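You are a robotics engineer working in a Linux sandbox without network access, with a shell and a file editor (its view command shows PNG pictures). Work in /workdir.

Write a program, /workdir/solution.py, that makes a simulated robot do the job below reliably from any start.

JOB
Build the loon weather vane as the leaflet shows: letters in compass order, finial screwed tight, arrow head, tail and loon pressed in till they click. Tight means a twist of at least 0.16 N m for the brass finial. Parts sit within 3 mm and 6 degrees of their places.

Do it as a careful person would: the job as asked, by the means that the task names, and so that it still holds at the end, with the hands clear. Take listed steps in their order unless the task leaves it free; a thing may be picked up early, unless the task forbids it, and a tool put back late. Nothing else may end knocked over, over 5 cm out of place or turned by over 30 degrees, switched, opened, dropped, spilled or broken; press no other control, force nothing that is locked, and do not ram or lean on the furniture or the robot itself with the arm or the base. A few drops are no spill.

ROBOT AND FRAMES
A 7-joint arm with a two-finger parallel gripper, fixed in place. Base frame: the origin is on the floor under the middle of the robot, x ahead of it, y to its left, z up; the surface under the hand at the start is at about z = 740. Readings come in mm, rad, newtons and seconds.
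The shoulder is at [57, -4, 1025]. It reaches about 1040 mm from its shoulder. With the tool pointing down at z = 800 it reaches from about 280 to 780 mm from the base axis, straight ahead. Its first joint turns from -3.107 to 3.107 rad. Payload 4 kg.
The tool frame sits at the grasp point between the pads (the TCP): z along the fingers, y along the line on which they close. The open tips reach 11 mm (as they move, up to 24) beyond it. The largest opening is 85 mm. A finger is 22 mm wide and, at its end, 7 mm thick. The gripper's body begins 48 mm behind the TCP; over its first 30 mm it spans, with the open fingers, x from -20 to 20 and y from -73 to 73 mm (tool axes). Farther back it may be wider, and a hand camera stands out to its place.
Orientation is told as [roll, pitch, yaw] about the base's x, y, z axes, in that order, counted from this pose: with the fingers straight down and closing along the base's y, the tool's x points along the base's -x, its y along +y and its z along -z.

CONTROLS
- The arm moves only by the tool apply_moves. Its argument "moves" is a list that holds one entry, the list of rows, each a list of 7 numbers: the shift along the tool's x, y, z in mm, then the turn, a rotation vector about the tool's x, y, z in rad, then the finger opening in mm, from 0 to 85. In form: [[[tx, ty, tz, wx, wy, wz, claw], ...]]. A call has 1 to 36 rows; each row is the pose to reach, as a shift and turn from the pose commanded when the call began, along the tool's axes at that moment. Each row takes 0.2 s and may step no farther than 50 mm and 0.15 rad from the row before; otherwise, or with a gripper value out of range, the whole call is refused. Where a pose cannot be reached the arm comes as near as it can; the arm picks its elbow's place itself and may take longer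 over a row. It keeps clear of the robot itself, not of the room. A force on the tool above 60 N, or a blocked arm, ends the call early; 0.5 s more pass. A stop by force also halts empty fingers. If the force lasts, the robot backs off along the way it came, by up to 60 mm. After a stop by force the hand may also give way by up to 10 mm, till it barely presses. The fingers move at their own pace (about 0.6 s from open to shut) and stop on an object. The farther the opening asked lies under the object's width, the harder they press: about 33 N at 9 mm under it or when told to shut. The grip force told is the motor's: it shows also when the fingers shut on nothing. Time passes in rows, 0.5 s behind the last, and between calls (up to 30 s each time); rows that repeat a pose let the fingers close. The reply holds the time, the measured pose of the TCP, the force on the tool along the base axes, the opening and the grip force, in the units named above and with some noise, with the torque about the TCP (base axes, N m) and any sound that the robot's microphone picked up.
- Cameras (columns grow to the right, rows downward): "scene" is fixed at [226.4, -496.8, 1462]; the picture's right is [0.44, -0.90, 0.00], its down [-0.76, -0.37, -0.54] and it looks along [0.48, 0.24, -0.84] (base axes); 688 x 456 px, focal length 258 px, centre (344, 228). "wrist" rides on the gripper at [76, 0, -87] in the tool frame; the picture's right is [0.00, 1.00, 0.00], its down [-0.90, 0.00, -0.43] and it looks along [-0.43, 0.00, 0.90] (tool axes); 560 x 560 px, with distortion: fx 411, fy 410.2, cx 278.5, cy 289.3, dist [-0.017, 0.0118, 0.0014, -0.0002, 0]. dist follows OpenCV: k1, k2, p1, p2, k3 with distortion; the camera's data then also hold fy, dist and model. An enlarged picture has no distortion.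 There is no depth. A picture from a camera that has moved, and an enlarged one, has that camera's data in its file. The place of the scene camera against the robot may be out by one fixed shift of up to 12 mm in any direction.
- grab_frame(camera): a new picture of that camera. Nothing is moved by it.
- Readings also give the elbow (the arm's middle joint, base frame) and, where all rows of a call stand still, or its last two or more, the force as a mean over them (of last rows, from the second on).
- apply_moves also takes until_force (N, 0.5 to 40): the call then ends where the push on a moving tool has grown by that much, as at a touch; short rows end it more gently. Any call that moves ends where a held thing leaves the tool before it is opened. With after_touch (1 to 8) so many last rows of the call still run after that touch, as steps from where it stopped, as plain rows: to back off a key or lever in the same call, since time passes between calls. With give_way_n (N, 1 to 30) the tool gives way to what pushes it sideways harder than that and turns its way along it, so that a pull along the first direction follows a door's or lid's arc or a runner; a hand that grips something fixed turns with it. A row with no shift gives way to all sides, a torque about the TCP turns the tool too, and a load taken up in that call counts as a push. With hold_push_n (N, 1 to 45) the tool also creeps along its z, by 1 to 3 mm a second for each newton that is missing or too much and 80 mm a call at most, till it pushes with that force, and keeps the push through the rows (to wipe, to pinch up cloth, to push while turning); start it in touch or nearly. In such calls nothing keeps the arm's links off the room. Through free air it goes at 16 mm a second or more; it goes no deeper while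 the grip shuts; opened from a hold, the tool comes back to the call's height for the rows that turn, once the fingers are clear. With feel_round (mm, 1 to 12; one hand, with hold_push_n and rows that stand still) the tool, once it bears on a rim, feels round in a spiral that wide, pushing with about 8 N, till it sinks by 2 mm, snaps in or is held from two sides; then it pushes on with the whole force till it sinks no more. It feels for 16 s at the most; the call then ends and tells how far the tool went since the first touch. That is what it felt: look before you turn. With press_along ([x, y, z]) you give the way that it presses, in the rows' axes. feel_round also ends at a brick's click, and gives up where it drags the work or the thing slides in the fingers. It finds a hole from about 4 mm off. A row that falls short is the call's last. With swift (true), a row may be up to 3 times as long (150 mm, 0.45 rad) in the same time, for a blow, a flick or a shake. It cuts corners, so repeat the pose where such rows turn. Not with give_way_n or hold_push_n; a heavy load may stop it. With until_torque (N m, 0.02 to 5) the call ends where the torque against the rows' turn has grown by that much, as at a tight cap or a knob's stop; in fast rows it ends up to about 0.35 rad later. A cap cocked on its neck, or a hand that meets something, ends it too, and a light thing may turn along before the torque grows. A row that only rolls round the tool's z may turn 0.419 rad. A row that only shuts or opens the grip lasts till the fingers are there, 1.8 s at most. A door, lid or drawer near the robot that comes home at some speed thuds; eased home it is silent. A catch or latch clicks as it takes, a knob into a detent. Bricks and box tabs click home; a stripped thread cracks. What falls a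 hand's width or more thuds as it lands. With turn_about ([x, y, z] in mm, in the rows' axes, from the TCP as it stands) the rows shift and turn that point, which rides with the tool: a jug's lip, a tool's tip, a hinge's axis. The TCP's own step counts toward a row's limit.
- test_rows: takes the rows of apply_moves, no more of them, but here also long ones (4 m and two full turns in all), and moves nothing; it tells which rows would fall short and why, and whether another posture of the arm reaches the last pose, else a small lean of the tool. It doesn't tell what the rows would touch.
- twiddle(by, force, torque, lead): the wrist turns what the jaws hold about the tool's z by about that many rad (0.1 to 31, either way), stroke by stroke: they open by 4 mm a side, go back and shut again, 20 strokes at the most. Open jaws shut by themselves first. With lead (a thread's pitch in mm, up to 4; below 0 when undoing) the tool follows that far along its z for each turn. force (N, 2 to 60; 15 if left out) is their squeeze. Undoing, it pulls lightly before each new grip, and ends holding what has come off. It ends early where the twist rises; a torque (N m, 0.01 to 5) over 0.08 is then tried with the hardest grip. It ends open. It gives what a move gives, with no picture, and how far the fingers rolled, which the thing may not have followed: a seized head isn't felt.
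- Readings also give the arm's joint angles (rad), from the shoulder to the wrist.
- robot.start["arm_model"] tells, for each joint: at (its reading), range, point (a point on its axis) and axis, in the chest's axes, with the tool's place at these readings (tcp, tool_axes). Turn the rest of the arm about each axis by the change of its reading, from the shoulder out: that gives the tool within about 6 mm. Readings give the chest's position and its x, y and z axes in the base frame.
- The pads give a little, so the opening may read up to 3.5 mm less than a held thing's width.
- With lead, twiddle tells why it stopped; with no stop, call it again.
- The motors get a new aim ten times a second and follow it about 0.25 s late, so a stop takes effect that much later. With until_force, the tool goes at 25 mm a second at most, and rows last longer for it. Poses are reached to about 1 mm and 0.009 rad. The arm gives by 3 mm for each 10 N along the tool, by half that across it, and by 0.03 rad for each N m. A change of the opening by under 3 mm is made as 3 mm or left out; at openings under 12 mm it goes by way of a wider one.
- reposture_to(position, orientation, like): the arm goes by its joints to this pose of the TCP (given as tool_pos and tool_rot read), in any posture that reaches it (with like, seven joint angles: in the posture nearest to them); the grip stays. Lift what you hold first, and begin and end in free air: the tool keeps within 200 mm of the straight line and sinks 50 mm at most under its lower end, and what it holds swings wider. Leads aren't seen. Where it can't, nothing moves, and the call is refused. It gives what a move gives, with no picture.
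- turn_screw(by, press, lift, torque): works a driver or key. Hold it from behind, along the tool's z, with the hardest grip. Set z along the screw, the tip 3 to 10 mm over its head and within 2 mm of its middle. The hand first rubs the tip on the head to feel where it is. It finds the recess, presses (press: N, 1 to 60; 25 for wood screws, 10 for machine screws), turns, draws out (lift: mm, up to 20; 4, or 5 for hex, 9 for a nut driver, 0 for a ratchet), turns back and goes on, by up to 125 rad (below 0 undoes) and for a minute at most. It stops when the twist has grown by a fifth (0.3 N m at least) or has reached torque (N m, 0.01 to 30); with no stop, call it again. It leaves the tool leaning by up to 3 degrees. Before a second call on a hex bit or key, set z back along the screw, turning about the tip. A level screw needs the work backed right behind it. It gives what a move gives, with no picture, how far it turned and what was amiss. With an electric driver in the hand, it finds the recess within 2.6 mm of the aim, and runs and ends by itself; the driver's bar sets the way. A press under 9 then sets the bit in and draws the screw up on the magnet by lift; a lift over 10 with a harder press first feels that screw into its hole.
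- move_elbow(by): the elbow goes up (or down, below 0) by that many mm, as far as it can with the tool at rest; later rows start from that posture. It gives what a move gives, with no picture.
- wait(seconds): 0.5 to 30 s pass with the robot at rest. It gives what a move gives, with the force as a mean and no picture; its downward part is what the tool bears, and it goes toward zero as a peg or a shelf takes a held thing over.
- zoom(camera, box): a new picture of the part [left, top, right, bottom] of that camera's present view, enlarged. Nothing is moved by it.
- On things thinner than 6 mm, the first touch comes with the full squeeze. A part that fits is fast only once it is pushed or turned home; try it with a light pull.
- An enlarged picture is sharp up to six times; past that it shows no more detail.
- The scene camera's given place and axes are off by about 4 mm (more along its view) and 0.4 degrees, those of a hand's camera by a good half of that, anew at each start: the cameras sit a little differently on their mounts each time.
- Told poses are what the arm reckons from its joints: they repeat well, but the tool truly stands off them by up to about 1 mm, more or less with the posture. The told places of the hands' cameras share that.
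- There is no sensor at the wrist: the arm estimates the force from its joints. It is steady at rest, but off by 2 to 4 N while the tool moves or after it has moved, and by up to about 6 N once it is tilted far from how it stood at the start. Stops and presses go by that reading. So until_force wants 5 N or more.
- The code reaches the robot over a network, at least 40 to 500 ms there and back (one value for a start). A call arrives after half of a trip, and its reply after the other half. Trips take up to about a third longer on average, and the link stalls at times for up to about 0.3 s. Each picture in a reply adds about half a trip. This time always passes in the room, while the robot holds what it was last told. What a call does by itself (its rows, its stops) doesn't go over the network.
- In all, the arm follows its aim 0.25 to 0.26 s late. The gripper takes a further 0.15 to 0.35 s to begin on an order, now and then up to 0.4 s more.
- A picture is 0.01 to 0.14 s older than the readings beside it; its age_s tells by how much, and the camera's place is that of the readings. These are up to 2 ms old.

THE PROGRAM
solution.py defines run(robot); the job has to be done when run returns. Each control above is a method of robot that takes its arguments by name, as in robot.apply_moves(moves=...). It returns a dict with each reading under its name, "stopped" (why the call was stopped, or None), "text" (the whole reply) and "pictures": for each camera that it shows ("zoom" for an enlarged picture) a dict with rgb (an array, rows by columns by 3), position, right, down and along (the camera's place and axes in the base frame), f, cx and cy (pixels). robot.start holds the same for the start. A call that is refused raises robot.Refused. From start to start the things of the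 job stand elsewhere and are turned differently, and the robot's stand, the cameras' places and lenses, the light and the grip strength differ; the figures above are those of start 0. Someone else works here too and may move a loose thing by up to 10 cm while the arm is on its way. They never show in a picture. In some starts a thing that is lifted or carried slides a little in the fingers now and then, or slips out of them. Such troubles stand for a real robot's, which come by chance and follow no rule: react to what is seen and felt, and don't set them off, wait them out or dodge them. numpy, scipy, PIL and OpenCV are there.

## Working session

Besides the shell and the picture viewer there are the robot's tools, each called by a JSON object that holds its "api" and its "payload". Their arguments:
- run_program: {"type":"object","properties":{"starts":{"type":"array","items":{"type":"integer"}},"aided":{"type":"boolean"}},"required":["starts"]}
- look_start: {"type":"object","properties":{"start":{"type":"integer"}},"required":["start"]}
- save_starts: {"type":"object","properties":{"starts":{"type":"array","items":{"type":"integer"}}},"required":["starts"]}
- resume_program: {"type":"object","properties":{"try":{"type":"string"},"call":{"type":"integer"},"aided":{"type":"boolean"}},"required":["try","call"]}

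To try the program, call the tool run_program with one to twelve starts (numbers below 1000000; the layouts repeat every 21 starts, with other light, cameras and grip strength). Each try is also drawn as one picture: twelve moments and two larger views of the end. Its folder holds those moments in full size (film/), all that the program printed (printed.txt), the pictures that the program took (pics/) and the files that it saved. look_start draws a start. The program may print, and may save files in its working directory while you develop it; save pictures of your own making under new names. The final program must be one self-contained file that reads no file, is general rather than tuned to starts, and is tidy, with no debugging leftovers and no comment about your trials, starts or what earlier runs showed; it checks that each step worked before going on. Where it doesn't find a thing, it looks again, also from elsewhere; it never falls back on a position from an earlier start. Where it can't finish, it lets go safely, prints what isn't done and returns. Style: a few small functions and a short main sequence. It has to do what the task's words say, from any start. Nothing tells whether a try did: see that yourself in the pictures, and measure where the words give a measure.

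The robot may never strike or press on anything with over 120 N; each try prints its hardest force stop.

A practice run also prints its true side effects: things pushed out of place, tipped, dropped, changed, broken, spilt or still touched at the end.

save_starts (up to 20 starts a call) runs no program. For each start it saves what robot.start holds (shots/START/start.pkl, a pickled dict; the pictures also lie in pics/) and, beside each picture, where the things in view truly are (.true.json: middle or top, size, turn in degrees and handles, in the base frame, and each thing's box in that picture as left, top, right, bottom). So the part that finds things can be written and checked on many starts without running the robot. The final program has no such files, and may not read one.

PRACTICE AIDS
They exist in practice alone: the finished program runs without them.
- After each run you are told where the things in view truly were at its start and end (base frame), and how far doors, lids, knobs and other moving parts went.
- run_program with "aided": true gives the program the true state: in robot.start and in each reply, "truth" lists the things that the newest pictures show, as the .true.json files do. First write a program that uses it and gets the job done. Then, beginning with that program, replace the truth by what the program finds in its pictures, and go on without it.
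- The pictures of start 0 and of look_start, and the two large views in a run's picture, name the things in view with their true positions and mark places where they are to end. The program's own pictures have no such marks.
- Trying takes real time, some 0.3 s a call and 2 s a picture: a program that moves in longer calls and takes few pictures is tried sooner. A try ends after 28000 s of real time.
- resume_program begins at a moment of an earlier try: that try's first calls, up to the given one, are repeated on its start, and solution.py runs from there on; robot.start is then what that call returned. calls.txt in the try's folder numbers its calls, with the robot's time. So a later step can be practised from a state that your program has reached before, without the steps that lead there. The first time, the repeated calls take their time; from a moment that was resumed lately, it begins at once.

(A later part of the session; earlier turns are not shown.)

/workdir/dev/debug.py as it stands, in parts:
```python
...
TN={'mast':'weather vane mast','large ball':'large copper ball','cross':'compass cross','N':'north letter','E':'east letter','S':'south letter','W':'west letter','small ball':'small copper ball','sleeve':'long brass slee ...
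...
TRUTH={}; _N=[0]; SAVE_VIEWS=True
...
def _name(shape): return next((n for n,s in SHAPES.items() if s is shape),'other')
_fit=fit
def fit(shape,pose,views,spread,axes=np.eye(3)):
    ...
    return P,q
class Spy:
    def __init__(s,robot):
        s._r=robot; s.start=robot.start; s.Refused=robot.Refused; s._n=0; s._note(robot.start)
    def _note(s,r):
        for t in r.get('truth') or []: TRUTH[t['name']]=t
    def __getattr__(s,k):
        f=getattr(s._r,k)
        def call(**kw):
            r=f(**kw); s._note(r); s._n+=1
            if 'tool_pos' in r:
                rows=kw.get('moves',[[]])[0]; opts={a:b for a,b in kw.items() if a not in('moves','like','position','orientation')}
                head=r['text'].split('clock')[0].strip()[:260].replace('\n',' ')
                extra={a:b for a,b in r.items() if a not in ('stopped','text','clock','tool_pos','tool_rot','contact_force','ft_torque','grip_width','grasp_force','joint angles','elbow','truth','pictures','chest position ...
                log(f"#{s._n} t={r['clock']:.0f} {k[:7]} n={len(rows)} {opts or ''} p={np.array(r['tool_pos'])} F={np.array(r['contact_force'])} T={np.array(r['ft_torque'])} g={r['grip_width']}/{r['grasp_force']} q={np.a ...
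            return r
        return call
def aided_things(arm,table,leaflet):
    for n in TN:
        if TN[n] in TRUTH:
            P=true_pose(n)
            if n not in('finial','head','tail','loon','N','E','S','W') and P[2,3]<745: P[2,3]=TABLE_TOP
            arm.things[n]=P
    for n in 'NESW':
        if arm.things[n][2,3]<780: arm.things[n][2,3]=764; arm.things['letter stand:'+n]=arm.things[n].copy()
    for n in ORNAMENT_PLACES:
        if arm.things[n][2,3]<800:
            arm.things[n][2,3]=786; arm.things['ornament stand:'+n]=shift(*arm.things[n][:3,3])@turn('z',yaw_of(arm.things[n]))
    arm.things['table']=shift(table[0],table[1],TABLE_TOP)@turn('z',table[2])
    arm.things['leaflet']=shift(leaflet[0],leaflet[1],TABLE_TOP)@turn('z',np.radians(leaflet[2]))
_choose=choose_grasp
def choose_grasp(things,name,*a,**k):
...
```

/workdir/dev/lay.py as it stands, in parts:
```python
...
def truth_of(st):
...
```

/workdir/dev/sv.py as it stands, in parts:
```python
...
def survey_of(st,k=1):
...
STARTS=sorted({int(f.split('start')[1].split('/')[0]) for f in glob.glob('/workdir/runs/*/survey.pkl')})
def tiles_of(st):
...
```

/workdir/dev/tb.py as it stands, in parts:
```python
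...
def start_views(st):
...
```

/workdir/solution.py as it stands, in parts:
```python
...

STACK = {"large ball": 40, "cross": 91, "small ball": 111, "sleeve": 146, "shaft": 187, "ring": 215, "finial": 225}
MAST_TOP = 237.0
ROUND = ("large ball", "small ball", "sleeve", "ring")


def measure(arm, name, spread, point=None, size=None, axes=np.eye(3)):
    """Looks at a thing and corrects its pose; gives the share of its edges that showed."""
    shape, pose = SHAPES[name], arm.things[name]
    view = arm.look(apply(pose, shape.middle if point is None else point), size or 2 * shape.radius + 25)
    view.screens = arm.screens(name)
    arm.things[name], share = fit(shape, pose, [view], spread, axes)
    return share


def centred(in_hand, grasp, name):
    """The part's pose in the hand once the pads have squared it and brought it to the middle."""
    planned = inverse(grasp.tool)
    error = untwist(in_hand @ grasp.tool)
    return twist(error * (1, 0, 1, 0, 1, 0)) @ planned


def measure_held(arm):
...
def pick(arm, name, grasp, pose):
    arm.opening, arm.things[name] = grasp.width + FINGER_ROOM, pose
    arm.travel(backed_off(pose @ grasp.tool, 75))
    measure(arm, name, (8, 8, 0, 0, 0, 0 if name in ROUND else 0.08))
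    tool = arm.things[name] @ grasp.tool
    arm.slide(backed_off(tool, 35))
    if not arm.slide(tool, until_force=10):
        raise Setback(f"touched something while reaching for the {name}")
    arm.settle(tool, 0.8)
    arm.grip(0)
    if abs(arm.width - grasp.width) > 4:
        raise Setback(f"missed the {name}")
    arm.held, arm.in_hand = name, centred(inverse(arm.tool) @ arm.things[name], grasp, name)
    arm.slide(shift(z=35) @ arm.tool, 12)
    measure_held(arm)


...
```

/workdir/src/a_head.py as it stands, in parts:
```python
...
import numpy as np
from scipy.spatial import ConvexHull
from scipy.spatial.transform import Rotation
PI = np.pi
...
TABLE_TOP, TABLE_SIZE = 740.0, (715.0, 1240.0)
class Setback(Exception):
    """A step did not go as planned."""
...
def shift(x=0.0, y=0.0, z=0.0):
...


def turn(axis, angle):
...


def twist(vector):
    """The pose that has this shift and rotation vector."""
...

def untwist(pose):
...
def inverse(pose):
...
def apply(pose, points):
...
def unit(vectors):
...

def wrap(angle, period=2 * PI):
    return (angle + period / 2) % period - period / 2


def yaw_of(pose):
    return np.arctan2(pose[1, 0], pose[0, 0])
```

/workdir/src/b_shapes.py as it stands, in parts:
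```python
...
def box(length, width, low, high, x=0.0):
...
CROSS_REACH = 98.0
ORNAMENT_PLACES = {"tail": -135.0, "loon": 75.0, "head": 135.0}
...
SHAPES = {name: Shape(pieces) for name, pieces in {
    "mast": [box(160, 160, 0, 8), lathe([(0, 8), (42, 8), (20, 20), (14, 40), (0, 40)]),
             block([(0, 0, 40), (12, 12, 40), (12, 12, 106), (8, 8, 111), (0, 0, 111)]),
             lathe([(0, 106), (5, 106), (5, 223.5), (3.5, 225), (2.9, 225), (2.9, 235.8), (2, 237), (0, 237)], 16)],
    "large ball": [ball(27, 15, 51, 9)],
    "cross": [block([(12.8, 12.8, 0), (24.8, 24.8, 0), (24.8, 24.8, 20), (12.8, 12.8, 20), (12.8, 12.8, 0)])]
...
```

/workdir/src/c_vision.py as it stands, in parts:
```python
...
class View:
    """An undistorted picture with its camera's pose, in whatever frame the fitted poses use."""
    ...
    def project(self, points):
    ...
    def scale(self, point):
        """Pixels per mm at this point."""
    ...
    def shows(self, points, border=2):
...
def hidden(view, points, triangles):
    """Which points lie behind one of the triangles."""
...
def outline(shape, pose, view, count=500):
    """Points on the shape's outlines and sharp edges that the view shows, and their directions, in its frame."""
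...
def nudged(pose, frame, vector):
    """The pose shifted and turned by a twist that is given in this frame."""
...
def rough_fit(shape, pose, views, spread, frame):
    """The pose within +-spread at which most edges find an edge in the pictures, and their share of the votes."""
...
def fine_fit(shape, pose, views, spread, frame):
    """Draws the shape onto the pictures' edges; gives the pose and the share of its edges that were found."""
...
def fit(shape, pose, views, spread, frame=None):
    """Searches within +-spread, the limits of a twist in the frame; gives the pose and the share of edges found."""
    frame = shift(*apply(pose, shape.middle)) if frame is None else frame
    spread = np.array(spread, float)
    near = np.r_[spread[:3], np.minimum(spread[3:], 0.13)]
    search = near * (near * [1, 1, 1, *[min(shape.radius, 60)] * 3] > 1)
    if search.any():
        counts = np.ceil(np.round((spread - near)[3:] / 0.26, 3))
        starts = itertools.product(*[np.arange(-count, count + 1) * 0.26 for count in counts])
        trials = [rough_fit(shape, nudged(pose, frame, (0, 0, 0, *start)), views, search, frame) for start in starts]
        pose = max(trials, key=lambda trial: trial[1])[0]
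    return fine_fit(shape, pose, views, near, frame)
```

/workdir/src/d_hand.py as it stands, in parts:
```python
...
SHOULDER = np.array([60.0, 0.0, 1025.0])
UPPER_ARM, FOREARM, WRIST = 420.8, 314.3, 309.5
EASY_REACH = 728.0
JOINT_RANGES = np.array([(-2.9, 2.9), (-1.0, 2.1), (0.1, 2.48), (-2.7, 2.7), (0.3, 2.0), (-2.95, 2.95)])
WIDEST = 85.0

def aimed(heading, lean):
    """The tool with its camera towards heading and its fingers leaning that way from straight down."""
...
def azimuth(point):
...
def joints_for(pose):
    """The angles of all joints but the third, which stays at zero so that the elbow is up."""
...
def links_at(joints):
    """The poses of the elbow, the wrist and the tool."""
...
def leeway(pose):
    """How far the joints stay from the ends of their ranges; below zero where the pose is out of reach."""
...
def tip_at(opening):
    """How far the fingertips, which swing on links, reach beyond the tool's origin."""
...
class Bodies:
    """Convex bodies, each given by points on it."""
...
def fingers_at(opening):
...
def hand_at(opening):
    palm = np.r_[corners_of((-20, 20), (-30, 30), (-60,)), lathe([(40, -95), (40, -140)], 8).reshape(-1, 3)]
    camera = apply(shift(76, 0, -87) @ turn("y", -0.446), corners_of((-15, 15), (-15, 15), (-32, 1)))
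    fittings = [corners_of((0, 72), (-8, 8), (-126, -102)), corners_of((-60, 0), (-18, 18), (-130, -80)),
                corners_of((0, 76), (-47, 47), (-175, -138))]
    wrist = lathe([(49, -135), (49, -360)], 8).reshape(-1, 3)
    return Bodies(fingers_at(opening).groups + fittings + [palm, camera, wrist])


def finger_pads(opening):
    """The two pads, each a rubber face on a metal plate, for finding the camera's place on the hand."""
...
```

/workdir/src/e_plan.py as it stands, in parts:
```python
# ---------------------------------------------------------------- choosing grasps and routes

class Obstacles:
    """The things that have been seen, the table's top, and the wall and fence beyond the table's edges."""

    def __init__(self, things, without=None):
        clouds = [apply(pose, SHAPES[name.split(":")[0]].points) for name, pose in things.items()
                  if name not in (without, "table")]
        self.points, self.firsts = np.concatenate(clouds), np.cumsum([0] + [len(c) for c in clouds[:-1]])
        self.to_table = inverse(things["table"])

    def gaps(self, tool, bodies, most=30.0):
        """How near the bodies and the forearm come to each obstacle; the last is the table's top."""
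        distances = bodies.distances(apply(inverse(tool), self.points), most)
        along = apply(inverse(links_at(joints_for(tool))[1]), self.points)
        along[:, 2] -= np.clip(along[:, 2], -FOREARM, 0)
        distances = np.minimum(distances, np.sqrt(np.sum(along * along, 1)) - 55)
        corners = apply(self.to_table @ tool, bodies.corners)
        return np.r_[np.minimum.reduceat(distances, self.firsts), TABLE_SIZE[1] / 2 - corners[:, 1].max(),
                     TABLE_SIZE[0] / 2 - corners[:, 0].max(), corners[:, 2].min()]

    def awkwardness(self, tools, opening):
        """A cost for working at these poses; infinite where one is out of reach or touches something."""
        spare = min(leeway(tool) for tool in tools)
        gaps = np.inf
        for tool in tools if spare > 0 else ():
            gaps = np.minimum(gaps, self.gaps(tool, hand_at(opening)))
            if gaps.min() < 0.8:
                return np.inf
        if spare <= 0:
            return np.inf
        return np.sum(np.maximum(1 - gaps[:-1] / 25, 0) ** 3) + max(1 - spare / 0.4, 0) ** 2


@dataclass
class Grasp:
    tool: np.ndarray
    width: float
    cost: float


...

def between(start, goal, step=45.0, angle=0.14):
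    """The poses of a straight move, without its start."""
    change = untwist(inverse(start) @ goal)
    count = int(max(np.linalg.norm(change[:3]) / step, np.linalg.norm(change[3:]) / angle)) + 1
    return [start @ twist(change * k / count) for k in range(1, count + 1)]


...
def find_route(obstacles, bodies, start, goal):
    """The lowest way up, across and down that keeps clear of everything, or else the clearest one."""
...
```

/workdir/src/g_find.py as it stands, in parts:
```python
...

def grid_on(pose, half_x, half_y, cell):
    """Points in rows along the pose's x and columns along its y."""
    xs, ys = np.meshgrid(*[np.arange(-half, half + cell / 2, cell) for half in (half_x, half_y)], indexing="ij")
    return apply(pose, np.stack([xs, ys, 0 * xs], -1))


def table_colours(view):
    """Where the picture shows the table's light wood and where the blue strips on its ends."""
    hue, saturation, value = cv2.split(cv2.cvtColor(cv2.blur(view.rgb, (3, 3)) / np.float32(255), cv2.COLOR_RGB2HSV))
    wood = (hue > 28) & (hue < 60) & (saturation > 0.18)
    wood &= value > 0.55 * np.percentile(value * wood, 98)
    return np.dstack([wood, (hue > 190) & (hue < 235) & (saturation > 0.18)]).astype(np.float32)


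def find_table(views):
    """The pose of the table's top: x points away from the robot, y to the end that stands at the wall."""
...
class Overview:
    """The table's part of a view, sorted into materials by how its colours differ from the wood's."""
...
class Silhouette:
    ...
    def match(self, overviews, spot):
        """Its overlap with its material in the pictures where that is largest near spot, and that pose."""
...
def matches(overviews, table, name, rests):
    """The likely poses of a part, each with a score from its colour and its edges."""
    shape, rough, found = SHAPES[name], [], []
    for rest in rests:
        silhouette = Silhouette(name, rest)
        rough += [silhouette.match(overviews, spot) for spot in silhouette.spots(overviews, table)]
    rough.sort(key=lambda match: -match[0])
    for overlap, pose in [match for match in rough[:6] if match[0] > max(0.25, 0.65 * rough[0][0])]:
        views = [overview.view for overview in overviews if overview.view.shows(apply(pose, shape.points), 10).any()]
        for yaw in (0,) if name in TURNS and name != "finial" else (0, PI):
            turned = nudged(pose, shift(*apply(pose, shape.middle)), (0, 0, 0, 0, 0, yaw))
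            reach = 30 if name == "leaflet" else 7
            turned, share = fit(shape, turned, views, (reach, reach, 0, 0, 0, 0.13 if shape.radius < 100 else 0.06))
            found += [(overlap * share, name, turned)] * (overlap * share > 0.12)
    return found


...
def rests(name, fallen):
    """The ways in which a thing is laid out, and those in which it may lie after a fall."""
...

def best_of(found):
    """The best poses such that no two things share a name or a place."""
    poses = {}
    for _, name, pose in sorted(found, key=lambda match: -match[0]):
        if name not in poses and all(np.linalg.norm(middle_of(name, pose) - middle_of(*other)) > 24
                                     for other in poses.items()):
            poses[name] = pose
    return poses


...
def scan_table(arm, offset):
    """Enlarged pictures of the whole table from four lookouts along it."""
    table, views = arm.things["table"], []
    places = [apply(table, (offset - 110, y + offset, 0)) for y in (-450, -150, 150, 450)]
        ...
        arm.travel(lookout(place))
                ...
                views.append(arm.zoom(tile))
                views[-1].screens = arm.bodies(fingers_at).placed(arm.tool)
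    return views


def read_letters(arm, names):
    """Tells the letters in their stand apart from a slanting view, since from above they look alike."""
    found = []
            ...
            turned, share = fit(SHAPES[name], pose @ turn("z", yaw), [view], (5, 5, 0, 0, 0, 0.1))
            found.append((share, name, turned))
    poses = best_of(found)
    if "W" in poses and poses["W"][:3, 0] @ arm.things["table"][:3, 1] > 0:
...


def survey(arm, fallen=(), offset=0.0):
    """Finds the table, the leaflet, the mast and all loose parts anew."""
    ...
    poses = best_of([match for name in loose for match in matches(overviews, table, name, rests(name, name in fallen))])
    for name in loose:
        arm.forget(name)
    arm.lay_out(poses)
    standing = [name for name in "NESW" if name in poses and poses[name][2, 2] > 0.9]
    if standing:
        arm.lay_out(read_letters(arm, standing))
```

```bash
cd /workdir; python - <<'E'
import re
s=open('src/a_head.py').read()
s=s.replace('''def yaw_of(pose):
    return np.arctan2(pose[1, 0], pose[0, 0])
''','''def yaw_of(pose):
    return np.arctan2(pose[1, 0], pose[0, 0])


def angle_between(a, b):
    return np.linalg.norm(untwist(inverse(a) @ b)[3:])
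''')
open('src/a_head.py','w').write(s)

s=open('src/b_shapes.py').read()
s=s.rstrip()+'''
STACK = {"large ball": 40, "cross": 91, "small ball": 111, "sleeve": 146, "shaft": 187, "ring": 215, "finial": 225}
MAST_TOP, TAB_LENGTH, SOCKET_TOP = 237.0, 14.0, 20.0
ORDER = ("large ball", "cross", *"WSEN", "small ball", "sleeve", "shaft", "ring", "finial", "tail", "loon", "head")
STANDS = {**dict.fromkeys("NESW", "letter stand"), **dict.fromkeys(ORNAMENT_PLACES, "ornament stand")}
HOSTS = {**dict.fromkeys(STACK, "mast"), **dict.fromkeys("NESW", "cross"), **dict.fromkeys(ORNAMENT_PLACES, "shaft")}
ROUND = ("large ball", "small ball", "sleeve", "ring", "finial")
TURNS = {"mast": 4, "cross": 4, **dict.fromkeys(ROUND, 24)}


def middle_of(name, pose):
    return apply(pose, SHAPES[name].middle)


def turned_alike(name, pose):
    """The poses in which the part looks the same."""
    count = TURNS.get(name, 1)
    return [pose @ turn("z", 2 * PI * k / count) for k in range(count)]


'''
open('src/b_shapes.py','w').write(s)

s=open('src/c_vision.py').read()
s=s.replace('''        starts = itertools.product(*[np.arange(-count, count + 1) * 0.26 for count in counts])
        trials = [rough_fit(shape, nudged(pose, frame, (0, 0, 0, *start)), views, search, frame) for start in starts]
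        pose = max(trials, key=lambda trial: trial[1])[0]
''','''        starts = list(itertools.product(*[np.arange(-count, count + 1) * 0.26 for count in counts]))
        poses, votes = zip(*[rough_fit(shape, nudged(pose, frame, (0, 0, 0, *start)), views, search, frame)
                             for start in starts])
        pose = poses[np.argmax(votes * (1 - 0.1 * np.linalg.norm(starts, axis=1)))]
''')
open('src/c_vision.py','w').write(s)

s=open('src/d_hand.py').read()
s=s.replace("(-1.0, 2.1), (0.1, 2.48)","(-0.75, 2.1), (0.1, 2.48)").replace("WIDEST = 85.0","WIDEST, CAMERA_TILT = 85.0, 0.446").replace('turn("y", -0.446)','turn("y", -CAMERA_TILT)')
open('src/d_hand.py','w').write(s)

s=open('src/e_plan.py').read()
tail=s[s.index('def between('):]
open('src/e_plan.py','w').write('''# ---------------------------------------------------------------- choosing grasps and routes

FINGER_ROOM, RELEASE_ROOM, STANDOFF, RETREAT = 14, 8, 75, 40


def solids(things, without=None):
    """The shape and pose of each thing on the table."""
    return [(SHAPES[name.split(":")[0]], pose) for name, pose in things.items() if name not in (without, "table")]


class Obstacles:
    """The things that have been seen, the table's top, and the wall and fence beyond the table's edges."""

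    def __init__(self, things, without=None):
        clouds = [np.full((1, 3), 1e4)] + [apply(pose, shape.points) for shape, pose in solids(things, without)]
        self.points, self.firsts = np.concatenate(clouds), np.cumsum([0] + [len(cloud) for cloud in clouds[:-1]])
        self.to_table = inverse(things["table"])

    def room_gaps(self, tool, bodies):
        """How near the bodies come to the wall, the fence and the table's top."""
        corners = apply(self.to_table @ tool, bodies.corners)
        return np.r_[np.array(TABLE_SIZE) / 2 - corners[:, :2].max(0), corners[:, 2].min()]

    def gaps(self, tool, bodies, most=30.0):
        """How near the bodies and the forearm come to each obstacle; the last is the table's top."""
        distances = bodies.distances(apply(inverse(tool), self.points), most)
        along = apply(inverse(links_at(joints_for(tool))[1]), self.points)
        along[:, 2] -= np.clip(along[:, 2], -FOREARM, 0)
        distances = np.minimum(distances, np.sqrt(np.einsum("ij,ij->i", along, along)) - 55)
        return np.r_[np.minimum.reduceat(distances, self.firsts), self.room_gaps(tool, bodies)]

    def strain(self, tools, bodies):
        """A cost for the arm's posture at these poses; infinite where one is out of reach or outside the room."""
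        if self.room_gaps(tools[0], bodies).min() < 1.4 or leeway(tools[0]) <= 0:
            return np.inf
        spare = min(leeway(tool) for tool in tools)
        return max(1 - spare / 0.4, 0) ** 2 if spare > 0 else np.inf

    def crowding(self, tools, bodies):
        """A cost for how near to things these poses are; infinite where one touches something."""
        gaps = np.inf
        for tool in tools:
            gaps = np.minimum(gaps, self.gaps(tool, bodies))
            if gaps.min() < 1.0:
                return np.inf
        return np.sum(np.maximum(1 - gaps[:-1] / 25, 0) ** 3)

    def easiest(self, options, bodies, limit=np.inf):
        """The cost and the choice of the easiest option; each is a choice, its own cost and the poses it needs."""
        best = limit, None
        options = [(cost + self.strain(tools, bodies), choice, tools) for choice, cost, tools in options]
        for cost, choice, tools in sorted(options, key=lambda option: option[0]):
            if cost < best[0]:
                best = min(best, (cost + self.crowding(tools, bodies), choice), key=lambda option: option[0])
        return best


@dataclass
class Pinch:
    """Where the pads may take a part: width, point, the hand's headings, its best lean, the deepest grip, a cost."""
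    width: float
    point: tuple
    headings: tuple
    lean: float = 0.0
    depth: float = 17.0
    cost: float = 0.0


@dataclass
class Grasp:
    tool: np.ndarray
    width: int
    cost: float


FACES, EDGES = (0, PI), (PI / 2, -PI / 2)
PINCHES = {
    "large ball": [Pinch(53, (0, 0, 25.5), (0,), 0.7, 11)],
    "cross": [Pinch(10, (x, 0, 12), FACES, 0, 10, x / 80) for x in (30, 48, 66)],
    **{name: [Pinch(8, (0, 0, 28), FACES), Pinch(width, (0, 0, z), EDGES, cost=1.5)]
       for name, width, z in (("N", 34, 28), ("E", 34, 28), ("S", 34, 28), ("W", 46, 42))},
    "small ball": [Pinch(37, (0, 0, 17.5), (0,), 0.5, 11)],
    "sleeve": [Pinch(20, (0, 0, 26), (0,), 0.4)],
    "shaft": [Pinch(8, (x, 0, 11), FACES, 0, 8.5) for x in (-29, 29)],
    "ring": [Pinch(22, (0, 0, 7), (0,), 0, 5.5)],
    "finial": [Pinch(27, (0, 0, 21), (0,))],
    "tail": [Pinch(10, (0, 0, 6), FACES, 0, 4.5)],
    "loon": [Pinch(12, (0, 0, 20), FACES, 0, 11)],
    "head": [Pinch(10, (0, 0, 6), FACES, 0, 4.5)],
}


@functools.lru_cache(maxsize=None)
def grasps_of(name):
    """The grasps that leave the hand clear of the part itself, the best first."""
    grasps = []
    for pinch in PINCHES[name]:
        for heading, lean, less in itertools.product(pinch.headings, np.arange(-12, 13) * 0.13, (0, 2, 4.5, 8, 12)):
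            tool = shift(*pinch.point) @ aimed(heading, lean) @ shift(z=pinch.depth - less - tip_at(pinch.width))
            cost = pinch.cost + 0.5 * abs(lean - pinch.lean) + max(-lean, 0) + 1.2 * less / pinch.depth
            gaps = hand_at(pinch.width + RELEASE_ROOM).distances(apply(inverse(tool), SHAPES[name].points), 5.0)
            if pinch.depth - less > 2 and gaps.min() > 0:
                grasps.append(Grasp(tool, pinch.width, cost))
    return sorted(grasps, key=lambda grasp: grasp.cost)


def backed_off(tool, distance):
    return tool @ shift(z=-distance)


def picking(obstacles, poses, grasp, limit=np.inf):
    """The cost of taking a part with this grasp, and the best of its alike poses to take it by."""
    tools = [pose @ grasp.tool for pose in poses]
    options = [(pose, 3 * abs(tool[2, 1]), [tool, backed_off(tool, 30), backed_off(tool, STANDOFF), shift(z=35) @ tool])
               for pose, tool in zip(poses, tools)]
    return obstacles.easiest(options, hand_at(min(grasp.width + FINGER_ROOM, WIDEST)), limit)


def placing(obstacles, seats, grasp, rise, limit=np.inf):
    """The cost of lowering a part by rise with this grasp and letting go, and the best of the seats for it."""
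    heights, tools = np.linspace(0, rise, 2 + int(rise / 50)), [seat @ grasp.tool for seat in seats]
    options = [(seat, 3 * abs(tool[2, 1]), [shift(z=z) @ tool for z in heights] + [
        backed_off(tool, RETREAT / 2), backed_off(tool, RETREAT)]) for seat, tool in zip(seats, tools)]
    return obstacles.easiest(options, hand_at(min(grasp.width + RELEASE_ROOM, WIDEST)), limit)


@dataclass
class Move:
    """How a part is taken from the pose in which it lies and brought to one of the seats."""
    cost: float
    grasp: Grasp
    pose: np.ndarray
    seats: list


def choose_move(things, name, seats, rise, grasps=None):
    """The easiest move that lowers the part by rise onto one of the seats, if there is any."""
    obstacles, poses, best = Obstacles(things, name), turned_alike(name, things[name]), None
    for grasp in grasps or grasps_of(name):
        limit = (best.cost if best else np.inf) - grasp.cost
        if limit <= 0:
            break
        taking, pose = picking(obstacles, poses, grasp, limit)
        if pose is not None:
            setting, seat = placing(obstacles, seats, grasp, rise, limit - taking)
            if seat is not None:
                best = Move(grasp.cost + taking + setting, grasp, pose, seats)
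    return best


def free_places(things, name):
    """The places on the table that are in easy reach and farthest from all things."""
    points = Obstacles(things, name).points
    spots = grid_on(things["table"], TABLE_SIZE[0] / 2 - 70, TABLE_SIZE[1] / 2 - 120, 20).reshape(-1, 3)
    room = cKDTree(points[:, :2]).query(spots[:, :2])[0]
    needed = np.linalg.norm(SHAPES[name].corners[:, :2], axis=1).max() + 15
    merit = np.minimum(room, needed + 80) - 0.25 * np.abs(np.linalg.norm((spots - SHOULDER)[:, :2], axis=1) - 560)
    places = []
    for spot in spots[room > needed][np.argsort(-merit[room > needed])]:
        if len(places) < 3 and all(np.linalg.norm(spot - place) > 150 for place in places):
            places.append(spot)
    return places


def choose_detour(things, name, goes_on):
    """A move to a free place, where the part stands upright or lies turned so that goes_on(things) holds."""
    places, pose = free_places(things, name), things[name]
    upright = [shift(*place) for place in places if name not in STANDS]
    as_it_lies = shift(*-middle_of(name, pose)[:2], -TABLE_TOP) @ pose
    stops = [stop @ turn("z", k * PI / 6) for stop in upright for k in range(max(12 // TURNS.get(name, 1), 1))]
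    if pose[2, 2] < 0.9:
        stops += [shift(*place) @ turn("z", k * PI / 6) @ as_it_lies for place in places for k in range(12)]
    for stop in stops:
        later, seats = {**things, name: stop}, turned_alike(name, stop)
        stands_up = stop[2, 2] < 0.9 and any(choose_move(later, name, turned_alike(name, u), 25) for u in upright[:1])
        move = (stands_up or goes_on(later)) and choose_move(things, name, seats, 25)
        if move:
            return move
    raise Setback(f"the {name} lies where no grasp leads on")


'''+tail)
s=open('src/a_head.py').read()
s=s.replace("import ConvexHull","import ConvexHull, cKDTree").replace("def wrap(",'''def grid_on(pose, half_x, half_y, cell):
    """Points in rows along the pose's x and columns along its y."""
    xs, ys = np.meshgrid(*[np.arange(-half, half + cell / 2, cell) for half in (half_x, half_y)], indexing="ij")
    return apply(pose, np.stack([xs, ys, 0 * xs], -1))


def wrap(''')
open('src/a_head.py','w').write(s)

s=open('src/g_find.py').read()
s=s[:s.index('def grid_on')]+s[s.index('def table_colours'):]
s=s.replace("views[-1].screens = arm.bodies(fingers_at).placed(arm.tool)","views[-1].screens = arm.hand_screens(arm.tool)")
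a=s.index('def read_letters'); b=s.index('def survey')
s=s[:a]+'''def side_view(arm, name):
    """The easiest pose from which the camera has a clear, slanting view of a part."""
    pose, options = arm.things[name], []
    middle, points, screens = middle_of(name, pose), apply(pose, SHAPES[name].points[::7]), arm.screens(name)
    joints = joints_for(arm.tool)
    for heading, slant in itertools.product(np.arange(18) * PI / 9, (-0.95, -0.75, 0.6, 0.8)):
        tool = aimed(heading, CAMERA_TILT + slant)
        tool = shift(*middle - apply(tool @ arm.mount, (0, 0, 280))) @ tool
        view = arm.expected_view(tool)
        if leeway(tool) > 0:
            blocked = hidden(view, points, np.concatenate([screens, arm.hand_screens(tool)])).mean()
            facing = abs(unit(view.eye - middle) @ pose[:3, 1]) if name not in TURNS else abs(np.sin(slant))
            options.append((tool, 4 * (blocked + 1 - facing) + 0.15 * np.abs(joints_for(tool) - joints).max(), [tool]))
    tool = Obstacles(arm.things, arm.held).easiest(options, arm.bodies())[1]
    if tool is None:
        raise Setback(f"found no view of the {name}")
    return tool


def read_letters(arm, names):
    """Tells the letters in their stand apart from the side, since from above they look alike."""
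    found = []
    for place in sorted(names, key=lambda name: azimuth(arm.things[name][:3, 3])):
        pose = arm.things[place]
        arm.travel(side_view(arm, place))
        view = arm.look(middle_of(place, pose), 90, place)
        for name, yaw in itertools.product(names, (0, PI)):
            turned, share = fit(SHAPES[name], pose @ turn("z", yaw), [view], (6, 6, 0, 0, 0, 0.13))
            found += [(share, name, turned)] * (share > 0.45)
    poses = best_of(found)
    if "W" in poses and poses["W"][:3, 0] @ arm.things["table"][:3, 1] > 0:
        poses["W"] = poses["W"] @ turn("z", PI)
    return poses


'''+s[b:]
s=s.replace('''    for name in loose:
        arm.forget(name)
    arm.lay_out(poses)
    standing = [name for name in "NESW" if name in poses and poses[name][2, 2] > 0.9]
    if standing:
        arm.lay_out(read_letters(arm, standing))
''','''    arm.lay_out(loose, poses)
    standing = [name for name in "NESW" if name in poses and poses[name][2, 2] > 0.9]
    arm.lay_out(standing, read_letters(arm, standing))
''').replace('''    for name in loose:
        arm.forget''','XX')
s=s.replace("found += [(overlap * share, name, turned)] * (overlap * share > 0.12)","found.append((overlap * share, name, turned))").replace("            found += [(share, name, turned)] * (share > 0.45)","            found.append((share, name, turned))").replace("poses = best_of(found)","poses = best_of(found, 0.45)")
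s=s.replace('''def best_of(found):
    """The best poses such that no two things share a name or a place."""
    poses = {}
    for _, name, pose in sorted(found, key=lambda match: -match[0]):
        if name not in poses and all(np.linalg.norm(middle_of(name, pose) - middle_of(*other)) > 24
                                     for other in poses.items()):
''','''def best_of(found, least=0.15):
    """The best poses such that no two things share a name or a place."""
    poses = {}
    for score, name, pose in sorted(found, key=lambda match: -match[0]):
        apart = all(np.linalg.norm(middle_of(name, pose) - middle_of(*other)) > 24 for other in poses.items())
        if score > least and apart and name not in poses:
''')
s=s.replace("for yaw in (0,) if name in TURNS and name != \"finial\" else (0, PI):","for yaw in (0,) if name in TURNS and pose[2, 2] > 0.9 else (0, PI):")
open('src/g_find.py','w').write(s)
E
cat > src/f_arm.py <<'E'
# ---------------------------------------------------------------- the robot

def camera_of(picture):
    pose = shift(*picture["position"])
    pose[:3, :3] = Rotation.from_matrix(np.array([picture[k] for k in ("right", "down", "along")]).T).as_matrix()
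    return pose


class Arm:
    """The robot, with what it knows of the things around it and of the part in its fingers."""

    def __init__(self, robot):
        self.robot, self.reading, self.opening, self.sounds = robot, robot.start, WIDEST, []
        self.lens = robot.start["pictures"]["wrist"]
        self.mount = inverse(self.tool) @ camera_of(self.lens)
        self.things, self.built, self.held, self.in_hand = {}, [], None, None

    @property
    def tool(self):
        pose = shift(*self.reading["tool_pos"])
        pose[:3, :3] = Rotation.from_euler("xyz", self.reading["tool_rot"]).as_matrix()
        return pose @ turn("y", PI)

    @property
    def width(self):
        return self.reading["grip_width"]

    def note(self, name, pose):
        """Takes in a thing's new pose; what is built on it moves along."""
        for part in self.built:
            if name in (HOSTS[part], "mast"):
                self.things[part] = pose @ inverse(self.things[name]) @ self.things[part]
        self.things[name] = pose

    def lay_out(self, names, poses):
        """Replaces what is known of these loose parts and of the stands under them."""
        for name in names:
            self.things.pop(name, None)
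        for name, pose in poses.items():
            self.things[name] = pose
            if name in STANDS and pose[2, 2] > 0.9:
                self.things[f"{STANDS[name]}:{name}"] = pose

    def command(self, control, **arguments):
        """Gives a command; tells whether it ran to its end."""
        self.reading = getattr(self.robot, control)(**arguments)
        self.sounds.append(str(self.reading.get("heard")))
        if self.held:
            self.things[self.held] = self.tool @ self.in_hand
        return not self.reading["stopped"]

    def follow(self, tools, **options):
        """Moves through these poses; tells whether the last was reached without a stop."""
        tools = [step for a, b in zip([self.tool] + tools, tools) for step in between(a, b, 48, 0.145)]
        for first in range(0, len(tools), 36):
            rows = [[*untwist(inverse(self.tool) @ tool), self.opening] for tool in tools[first:first + 36]]
            if not self.command("apply_moves", moves=[np.array(rows).tolist()], **options):
                return False
        return True

    def slide(self, goal, step=45.0, **options):
        return self.follow(between(self.tool, goal, step), **options)

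    def settle(self, goal, tolerance=0.5):
        """Goes to a nearby pose and creeps up on what friction leaves of the way."""
        for share in (1, 0.7, 0.6, 0.5):
            error = untwist(inverse(self.tool) @ goal)
            if np.linalg.norm(error[:3]) < tolerance and np.linalg.norm(error[3:]) < 0.01:
                return
            self.slide(self.tool @ twist(share * error), 20)

    def bodies(self):
        hand = hand_at(round(self.width))
        return Bodies(hand.groups + [apply(self.in_hand, SHAPES[self.held].points)]) if self.held else hand

    def travel(self, goal):
        if not self.follow(find_route(Obstacles(self.things, self.held), self.bodies(), self.tool, goal)):
            raise Setback(f"stopped on the way: {self.reading['stopped']}")
        self.straighten(goal)

    def straighten(self, goal):
        """Brings the arm back to the posture that the plans assume, if it has strayed from it."""
        joints = np.insert(joints_for(goal), 2, 0.0)
        if np.linalg.norm(self.reading["elbow"] - links_at(joints_for(goal))[0][:3, 3]) > 80:
            self.command("move_elbow", by=200)
        if (np.linalg.norm(self.tool[:3, 3] - goal[:3, 3]) > 5 or angle_between(self.tool, goal) > 0.05
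                or np.abs(self.reading["joint angles"] - joints)[4:].max() > 1.5):
            angles = Rotation.from_matrix((goal @ turn("y", PI))[:3, :3]).as_euler("xyz")
            self.command("reposture_to", position=goal[:3, 3].tolist(), orientation=angles.tolist(), like=joints.tolist())

    def grip(self, opening):
        self.opening = min(opening, WIDEST)
        self.command("apply_moves", moves=[[[0, 0, 0, 0, 0, 0, self.opening]] * 2])

    def expected_view(self, tool):
        """The hand's camera with the tool at this pose, for planning what to look at."""
        return View(self.lens["rgb"], tool @ self.mount, self.lens["f"], (self.lens["cx"], self.lens["cy"]))

    def zoom(self, box):
        picture = self.robot.zoom(camera="wrist", box=box.tolist())["pictures"]["zoom"]
        return View(picture["rgb"], self.tool @ self.mount, picture["f"], (picture["cx"] - 0.5, picture["cy"] - 0.5))

    def look(self, point, size, name=None):
        """An enlarged picture of size mm around a point, which knows what may hide the thing of this name."""
        whole = self.expected_view(self.tool)
        side = len(whole.rgb)
        half = np.clip(whole.scale(point) * size / 2, side / 12, side / 2)
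        middle = np.clip(whole.project(point), half, side - half)
        view = self.zoom(np.clip(np.r_[middle - half, middle + half], 0, side))
        if name:
            view.screens = np.concatenate([self.screens(name), self.hand_screens(self.tool, name != self.held)])
        return view

    def screens(self, without):
        """The triangles of all things but one, and but the one in the hand."""
        others = {name: pose for name, pose in self.things.items() if name != self.held}
        return np.concatenate([np.empty((0, 3, 3))] + [apply(pose, shape.triangles) for shape, pose in solids(others, without)])

    def hand_screens(self, tool, with_part=True):
        part = [apply(self.in_hand, SHAPES[self.held].triangles)] if self.held and with_part else []
        return apply(tool, np.concatenate([fingers_at(round(self.width)).triangles] + part))

    def calibrate(self):
        """Finds the camera's true place on the hand from its view of the open pads."""
        tool, pads = self.tool, finger_pads(self.width)
        views = [self.look(apply(tool, (3, y, -3)), 55) for y in (-45, 45)]
        pose, share = fit(pads, tool, views, (5, 5, 5, 0, 0, 0), tool)
        for _ in range(2):
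            pose, share = fine_fit(pads, pose, views, np.array([3, 3, 3, 0.01, 0.01, 0.01]), tool)
        if share > 0.7:
            self.mount = inverse(pose) @ tool @ self.mount
        return share > 0.7


E
cat > src/h_job.py <<'E'
# ---------------------------------------------------------------- the steps

CLEAR = 0.55


def measure(arm, name, spread, frame=None, size=None):
    """Looks at a thing and corrects its pose if it shows clearly; tells whether it did."""
    shape, pose = SHAPES[name], arm.things[name]
    frame = shift(*middle_of(name, pose)) if frame is None else frame
    view = arm.look(middle_of(name, pose) if size is None else frame[:3, 3], size or 2 * shape.radius + 25, name)
    pose, share = fit(shape, pose, [view], spread, frame)
    if share > CLEAR:
        arm.note(name, pose)
    return share > CLEAR


def measure_held(arm):
    """Finds how the part lies between the pads now."""
    rolls = 0.1 if "ball" in arm.held else 0.003
    if not measure(arm, arm.held, (7, 0.3, 7, rolls, 0.65, rolls), arm.tool @ shift(z=12), 130 if arm.held in ("cross", "shaft") else None):
        raise Setback(f"can't see the {arm.held} in the fingers")
    arm.in_hand = inverse(arm.tool) @ arm.things[arm.held]


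def aim_at(arm, name, pose, reach):
    """Measures a loose part; gives its pose as shifted and turned on the table."""
    if name in STANDS and pose[2, 2] > 0.9:
        seen = measure(arm, name, (reach, reach, 0.3, 0.02, 0.08, 0.1), arm.things[name])
    else:
        seen = measure(arm, name, (reach, reach, 0, 0, 0, 0 if name in ROUND and pose[2, 2] > 0.9 else 0.1))
    if not seen:
        raise Setback(f"the {name} isn't where it was")
    found = arm.things[name]
    return shift(*found[:2, 3]) @ turn("z", untwist(found @ inverse(pose))[5]) @ shift(*-pose[:2, 3]) @ pose


def pick(arm, name, move):
    grasp, pose = move.grasp, move.pose
    arm.things[name] = pose
    arm.grip(grasp.width + FINGER_ROOM)
    arm.travel(backed_off(pose @ grasp.tool, STANDOFF))
    pose = aim_at(arm, name, pose, 10)
    arm.slide(backed_off(pose @ grasp.tool, 35))
    tool = aim_at(arm, name, pose, 2) @ grasp.tool
    arm.settle(backed_off(tool, 35), 1.5)
    if not arm.slide(tool, 5, until_force=10):
        arm.slide(backed_off(tool, STANDOFF), 15)
        raise Setback(f"touched something while reaching for the {name}")
    arm.settle(tool, 0.8)
    arm.grip(0)
    if abs(arm.width - grasp.width) > 4:
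        arm.grip(grasp.width + FINGER_ROOM)
        arm.slide(backed_off(tool, STANDOFF), 15)
        raise Setback(f"missed the {name}")
    askew = untwist(inverse(arm.tool) @ arm.things[name] @ grasp.tool)
    arm.held, arm.in_hand = name, twist(askew * (1, 0, 1, 0, 1, 0)) @ inverse(grasp.tool)
    arm.slide(shift(z=35) @ arm.tool, 12)
    measure_held(arm)


def release(arm):
    arm.held = None
    arm.grip(arm.width + RELEASE_ROOM + 1)
    arm.slide(backed_off(arm.tool, RETREAT), 15)


def hover_over(arm, seats, rise):
    """Carries the held part to rise above the seat that is easiest for the way it is held; gives that seat."""
    grasp = Grasp(inverse(arm.in_hand), round(arm.width), 0)
    seat = placing(Obstacles(arm.things, arm.held), seats, grasp, rise)[1]
    if seat is None:
        raise Setback(f"can't bring the {arm.held} to its place as it is held")
    arm.travel(shift(z=rise) @ seat @ grasp.tool)
    return seat


def measure_entry(arm, host, entry):
    """Finds the stud or socket under the held part from the two nearby poses that show it best."""
    shape, pose, hover = SHAPES[host], arm.things[host], arm.tool
    points = apply(pose, shape.points)
    points = points[np.argsort(np.linalg.norm(points - entry, axis=1))[:40]]
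    obstacles, bodies, screens, views = Obstacles(arm.things, arm.held), arm.bodies(), arm.screens(host), []
    level = turn("z", yaw_of(hover @ turn("z", -PI / 2)) + PI / 2)
    for side in (-1, 1):
        options = []
        for step in itertools.product((-50, -25, 0, 25), (20 * side, 40 * side), (0, 20)):
            tool = shift(*apply(level, step)) @ hover
            view = arm.expected_view(tool)
            unseen = hidden(view, points, np.concatenate([screens, arm.hand_screens(tool)])) | ~view.shows(points, 30)
            options.append((tool, 5 * unseen.mean() + (abs(step[0]) + step[2] - abs(step[1])) / 150, [tool]))
        peek = obstacles.easiest(options, bodies)[1]
        if peek is not None:
            arm.slide(peek, 25)
            views.append(arm.look(entry - (0, 0, 8), 70, host))
    arm.slide(hover, 25)
    spread = (8, 8, 1, 0, 0, 0) if host == "mast" else (8, 8, 6, 0.03, 0.03, 0.03)
    pose, share = fit(shape, pose, views, spread, shift(*entry))
    if share < CLEAR:
        raise Setback(f"the {host} isn't where it was")
    arm.note(host, pose)


def bring_down(arm, seat, depth, force):
    """Lowers the held part from just above its entry until it bears; gives how far it stays above the seat."""
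    measure_held(arm)
    goal = seat @ inverse(arm.in_hand)
    arm.settle(shift(z=depth + 4) @ goal)
    arm.slide(shift(z=-3) @ goal, 3 if depth < 30 else 5, until_force=force)
    measure_held(arm)
    return arm.things[arm.held][2, 3] - seat[2, 3]


def set_down(arm, seats):
    name = arm.held
    seat = hover_over(arm, seats, 25)
    bring_down(arm, seat, 2, 6)
    release(arm)
    arm.things[name] = seat


def seats_for(things, name, north):
    """The poses that the part may have on the vane; north is the direction of the cross's arm for the N."""
    if name in ORNAMENT_PLACES:
        return [things["shaft"] @ shift(ORNAMENT_PLACES[name], 0, SOCKET_TOP)]
    if name in STACK:
        seat = things["mast"] @ shift(z=STACK[name])
        if name == "shaft":
            return [shift(*seat[:3, 3]) @ turn("z", yaw_of(facing(things["cross"], north - PI / 2)))]
        return turned_alike(name, seat)
    bar = facing(things["cross"], north - "NESW".index(name) * PI / 2)
    return [bar @ shift(CROSS_REACH, 0, SOCKET_TOP) @ turn("z", PI if name in "SW" else 0)]


def facing(cross, direction):
    """The cross's pose with its x along the arm that is nearest to this direction."""
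    return min(turned_alike("cross", cross), key=lambda pose: abs(wrap(yaw_of(pose) - direction)))


def depth_of(name):
    return MAST_TOP - STACK[name] if name in STACK else TAB_LENGTH


def direct_move(things, name, north):
    grasps = None
    if name == "finial":
        grasps = [Grasp(shift(z=21) @ aimed(0, lean) @ shift(z=17 - tip_at(27)), 27, 50 * lean)
                  for lean in np.arange(9) * 0.015]
    rise = depth_of(name) + (5 if name == "finial" else 15)
    return choose_move(things, name, seats_for(things, name, north), rise, grasps)


def choose_north(things):
    """The arm of the cross for the N that makes the letters and the arrow easiest to put on."""
    def trouble(north):
        later = {**things, "cross": things["mast"] @ shift(z=STACK["cross"])}
        later["shaft"] = seats_for(later, "shaft", north)[0]
        moves = [direct_move(later, name, north) for name in STANDS]
        arrow = Bodies([np.concatenate([apply(seats_for(later, name, north)[0], SHAPES[name].points)
                                        for name in ORNAMENT_PLACES])])
        gap = arrow.distances(apply(things["leaflet"], SHAPES["leaflet"].points), 40.0).min()
        return sum(move.cost if move else 20 for move in moves) + (40 - gap) ** 2 / 100
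    return min(yaw_of(things["mast"]) + np.arange(4) * PI / 2, key=trouble)


def fetch(arm, name, north):
    """Takes the part in a grasp that leads to its seat, setting it down on the way if none does from where it lies."""
    for _ in range(3):
        move = direct_move(arm.things, name, north)
        if move:
            return pick(arm, name, move)
        move = choose_detour(arm.things, name, lambda things: direct_move(things, name, north))
        pick(arm, name, move)
        set_down(arm, move.seats)
    raise Setback(f"found no grasp for the {name}")


def insert(arm, north):
    """Lowers the held part onto the mast or into its socket; gives the seat and how far the part stays above it."""
    name = arm.held
    host, depth = HOSTS[name], depth_of(name)
    seat = hover_over(arm, seats_for(arm.things, name, north), depth + (5 if name == "finial" else 15))
    on_host = inverse(arm.things[host]) @ seat
    measure_entry(arm, host, apply(seat, (0, 0, depth if host == "mast" else 0)))
    seat = arm.things[host] @ on_host
    return seat, bring_down(arm, seat, depth, 8)


E
cat > dev/p1.py <<'E'
from sv import *
import sys
exec(open('debug.py').read())
log=lambda *a:None
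class A: pass
for st in map(int,sys.argv[1:]):
    TRUTH.clear(); TRUTH.update(truth_of(st)); t0=time.time()
    if st in STARTS: TRUTH.update(survey_of(st)[1])
    tb,lf=PLACES[st]; A.things={}; aided_things(A,tb,lf); th=A.things
    if 'finial' in th: th['finial']=shift(*TRUTH[TN['finial']]['centre'][:2],740)@turn('z',np.radians(TRUTH[TN['finial']]['yaw']))@shift(*-middle_of('finial',rests('finial',0)[0])[:2])@rests('finial',0)[0]
    north=choose_north(th); out=[f'{time.time()-t0:.0f}s']
    for n in ORDER:
        if n not in th: out.append(n+' ?'); continue
        for k in range(4):
            m=direct_move(th,n,north)
            if m: out.append(f'{n[:5]} {m.cost:.1f}/{np.degrees(np.arcsin(m.grasp.tool[2,0])):.0f}'+('e' if n in 'NESW' and m.grasp.width>9 else '')); break
            try: m=choose_detour(th,n,lambda t:direct_move(t,n,north))
            except Setback: out.append(n+' FAIL'); break
            th[n]=placing(Obstacles(th,n),m.seats,m.grasp,25)[1]; out.append(f'[{n[:5]} {"up" if th[n][2,2]>.9 else "turn"} {m.cost:.1f}]')
        th[n]=seats_for(th,n,north)[0]
    print(st,' '.join(out),f'{time.time()-t0:.0f}s',flush=True)
E
python - <<'E'
s=open('/workdir/dev/debug.py').read()
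a=s.index('_fit=fit'); b=s.index('class Spy')
s=s[:a]+'''_fit=fit; QUIET=[False]
def fit(shape,pose,views,spread,frame=None):
    P,q=_fit(shape,pose,views,spread,frame)
    if QUIET[0] or not views: return P,q
    n=_name(shape); _N[0]+=1; F=shift(*apply(pose,shape.middle)) if frame is None else frame
    d=untwist(inverse(F)@P@inverse(pose)@F); t=TRUTH.get(TN.get(n))
    log(f'  fit{_N[0]:03d} {n} q={q:.2f} d={d[:3]} w={np.degrees(d[3:])} at={apply(P,shape.middle)} yaw={np.degrees(yaw_of(P)):.1f}', f"true={t['centre']} {t['yaw']} {t['tilt']}" if t else '')
    if SAVE_VIEWS:
        ims=[]
        for v in views[:2]:
            im=np.ascontiguousarray((255*(v.rgb/255.)**(1/1.3)).astype(np.uint8)); p,_=outline(shape,P,v,500)
            for u in v.project(apply(P,p)): cv2.circle(im,tuple(np.round(u*8).astype(int)),5,(0,255,0),-1,cv2.LINE_AA,3)
            ims.append(im)
        tag=f"f{_N[0]:03d}_{n.replace(' ','')}"
        cv2.imwrite(tag+'.jpg',np.concatenate(ims,1)[...,::-1])
        _pk.dump(dict(name=n,pose=pose,result=P,spread=spread,frame=frame,truth=t,views=[(cv2.imencode('.png',v.rgb)[1],v.camera,v.focal,v.centre,v.screens.astype(np.float32)) for v in views]),open(tag+'.pkl','wb'))
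    return P,q
_matches=matches
def matches(overviews,table,name,rests):
    QUIET[0]=True; r=_matches(overviews,table,name,rests); QUIET[0]=False
    log('  match',name,[(round(float(m[0]),2),middle_of(name,m[2]).round().tolist(),round(np.degrees(yaw_of(m[2])))) for m in sorted(r,key=lambda m:-m[0])[:3]])
    return r
'''+s[b:s.index('_choose=choose_grasp')]+'''_pick=pick
def pick(arm,name,m):
    g=m.grasp.tool; log(f'PICK {name} cost={m.cost:.2f} at={g[:3,3]} w={m.grasp.width} lean={np.degrees(np.arcsin(g[2,0])):.0f} q={joints_for(m.pose@g)}')
    return _pick(arm,name,m)
'''
s=s.replace("    for n in 'NESW':\n        if arm","    for n in 'NESW':\n        if n in arm.things and arm")
open('/workdir/dev/debug.py','w').write(s)
E
cd dev; cat > pl.py <<'E'
from sv import *
from tb import start_views
R={}
for st in range(20):
    if st in STARTS: V=tiles_of(st)[0]
    else: V=start_views(st)
    table=find_table(V); O=[o for o in (Overview(v,table) for v in V) if o.wood>.03]
    L=max(matches(O,table,'leaflet',[np.eye(4)]),key=lambda m:m[0])
    R[st]=((*table[:2,3].round(),yaw_of(table)),(*L[2][:2,3].round(),np.degrees(yaw_of(L[2])))); print(st,round(L[0],2),apply(inverse(table),L[2][:3,3]).round(),np.degrees(wrap(yaw_of(L[2])-yaw_of(table))).round())
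pickle.dump(R,open('places.pkl','wb'))
E
python pl.py
```

```text
0 0.32 [208.  59.  -0.] -93.0
1 0.36 [216. -70.  -0.] -90.0
2 0.32 [224. -66.   0.] -89.0
3 0.32 [232. -66.  -0.] -90.0
4 0.42 [225.  45.   0.] -87.0
5 0.51 [256.  10.   0.] -91.0
6 0.38 [233. -64.  -0.] -90.0
7 0.34 [223.  23.   0.] -94.0
8 0.34 [218.  57.  -0.] -95.0
9 0.32 [ 276. -139.    0.] -4.0
10 0.27 [ 281. -212.    0.] 5.0
11 0.3 [233.  34.  -0.] -88.0
12 0.33 [231.  14.   0.] 88.0
13 0.26 [216.  -3.   0.] -89.0
14 0.33 [196. -12.  -0.] -97.0
15 0.32 [172.  19.  -0.] 87.0
16 0.4 [211.  -6.  -0.] -90.0
17 0.32 [217.  62.  -0.] -92.0
18 0.33 [219. 102.   0.] -87.0
19 0.23 [172. 101.  -0.] 60.0
```

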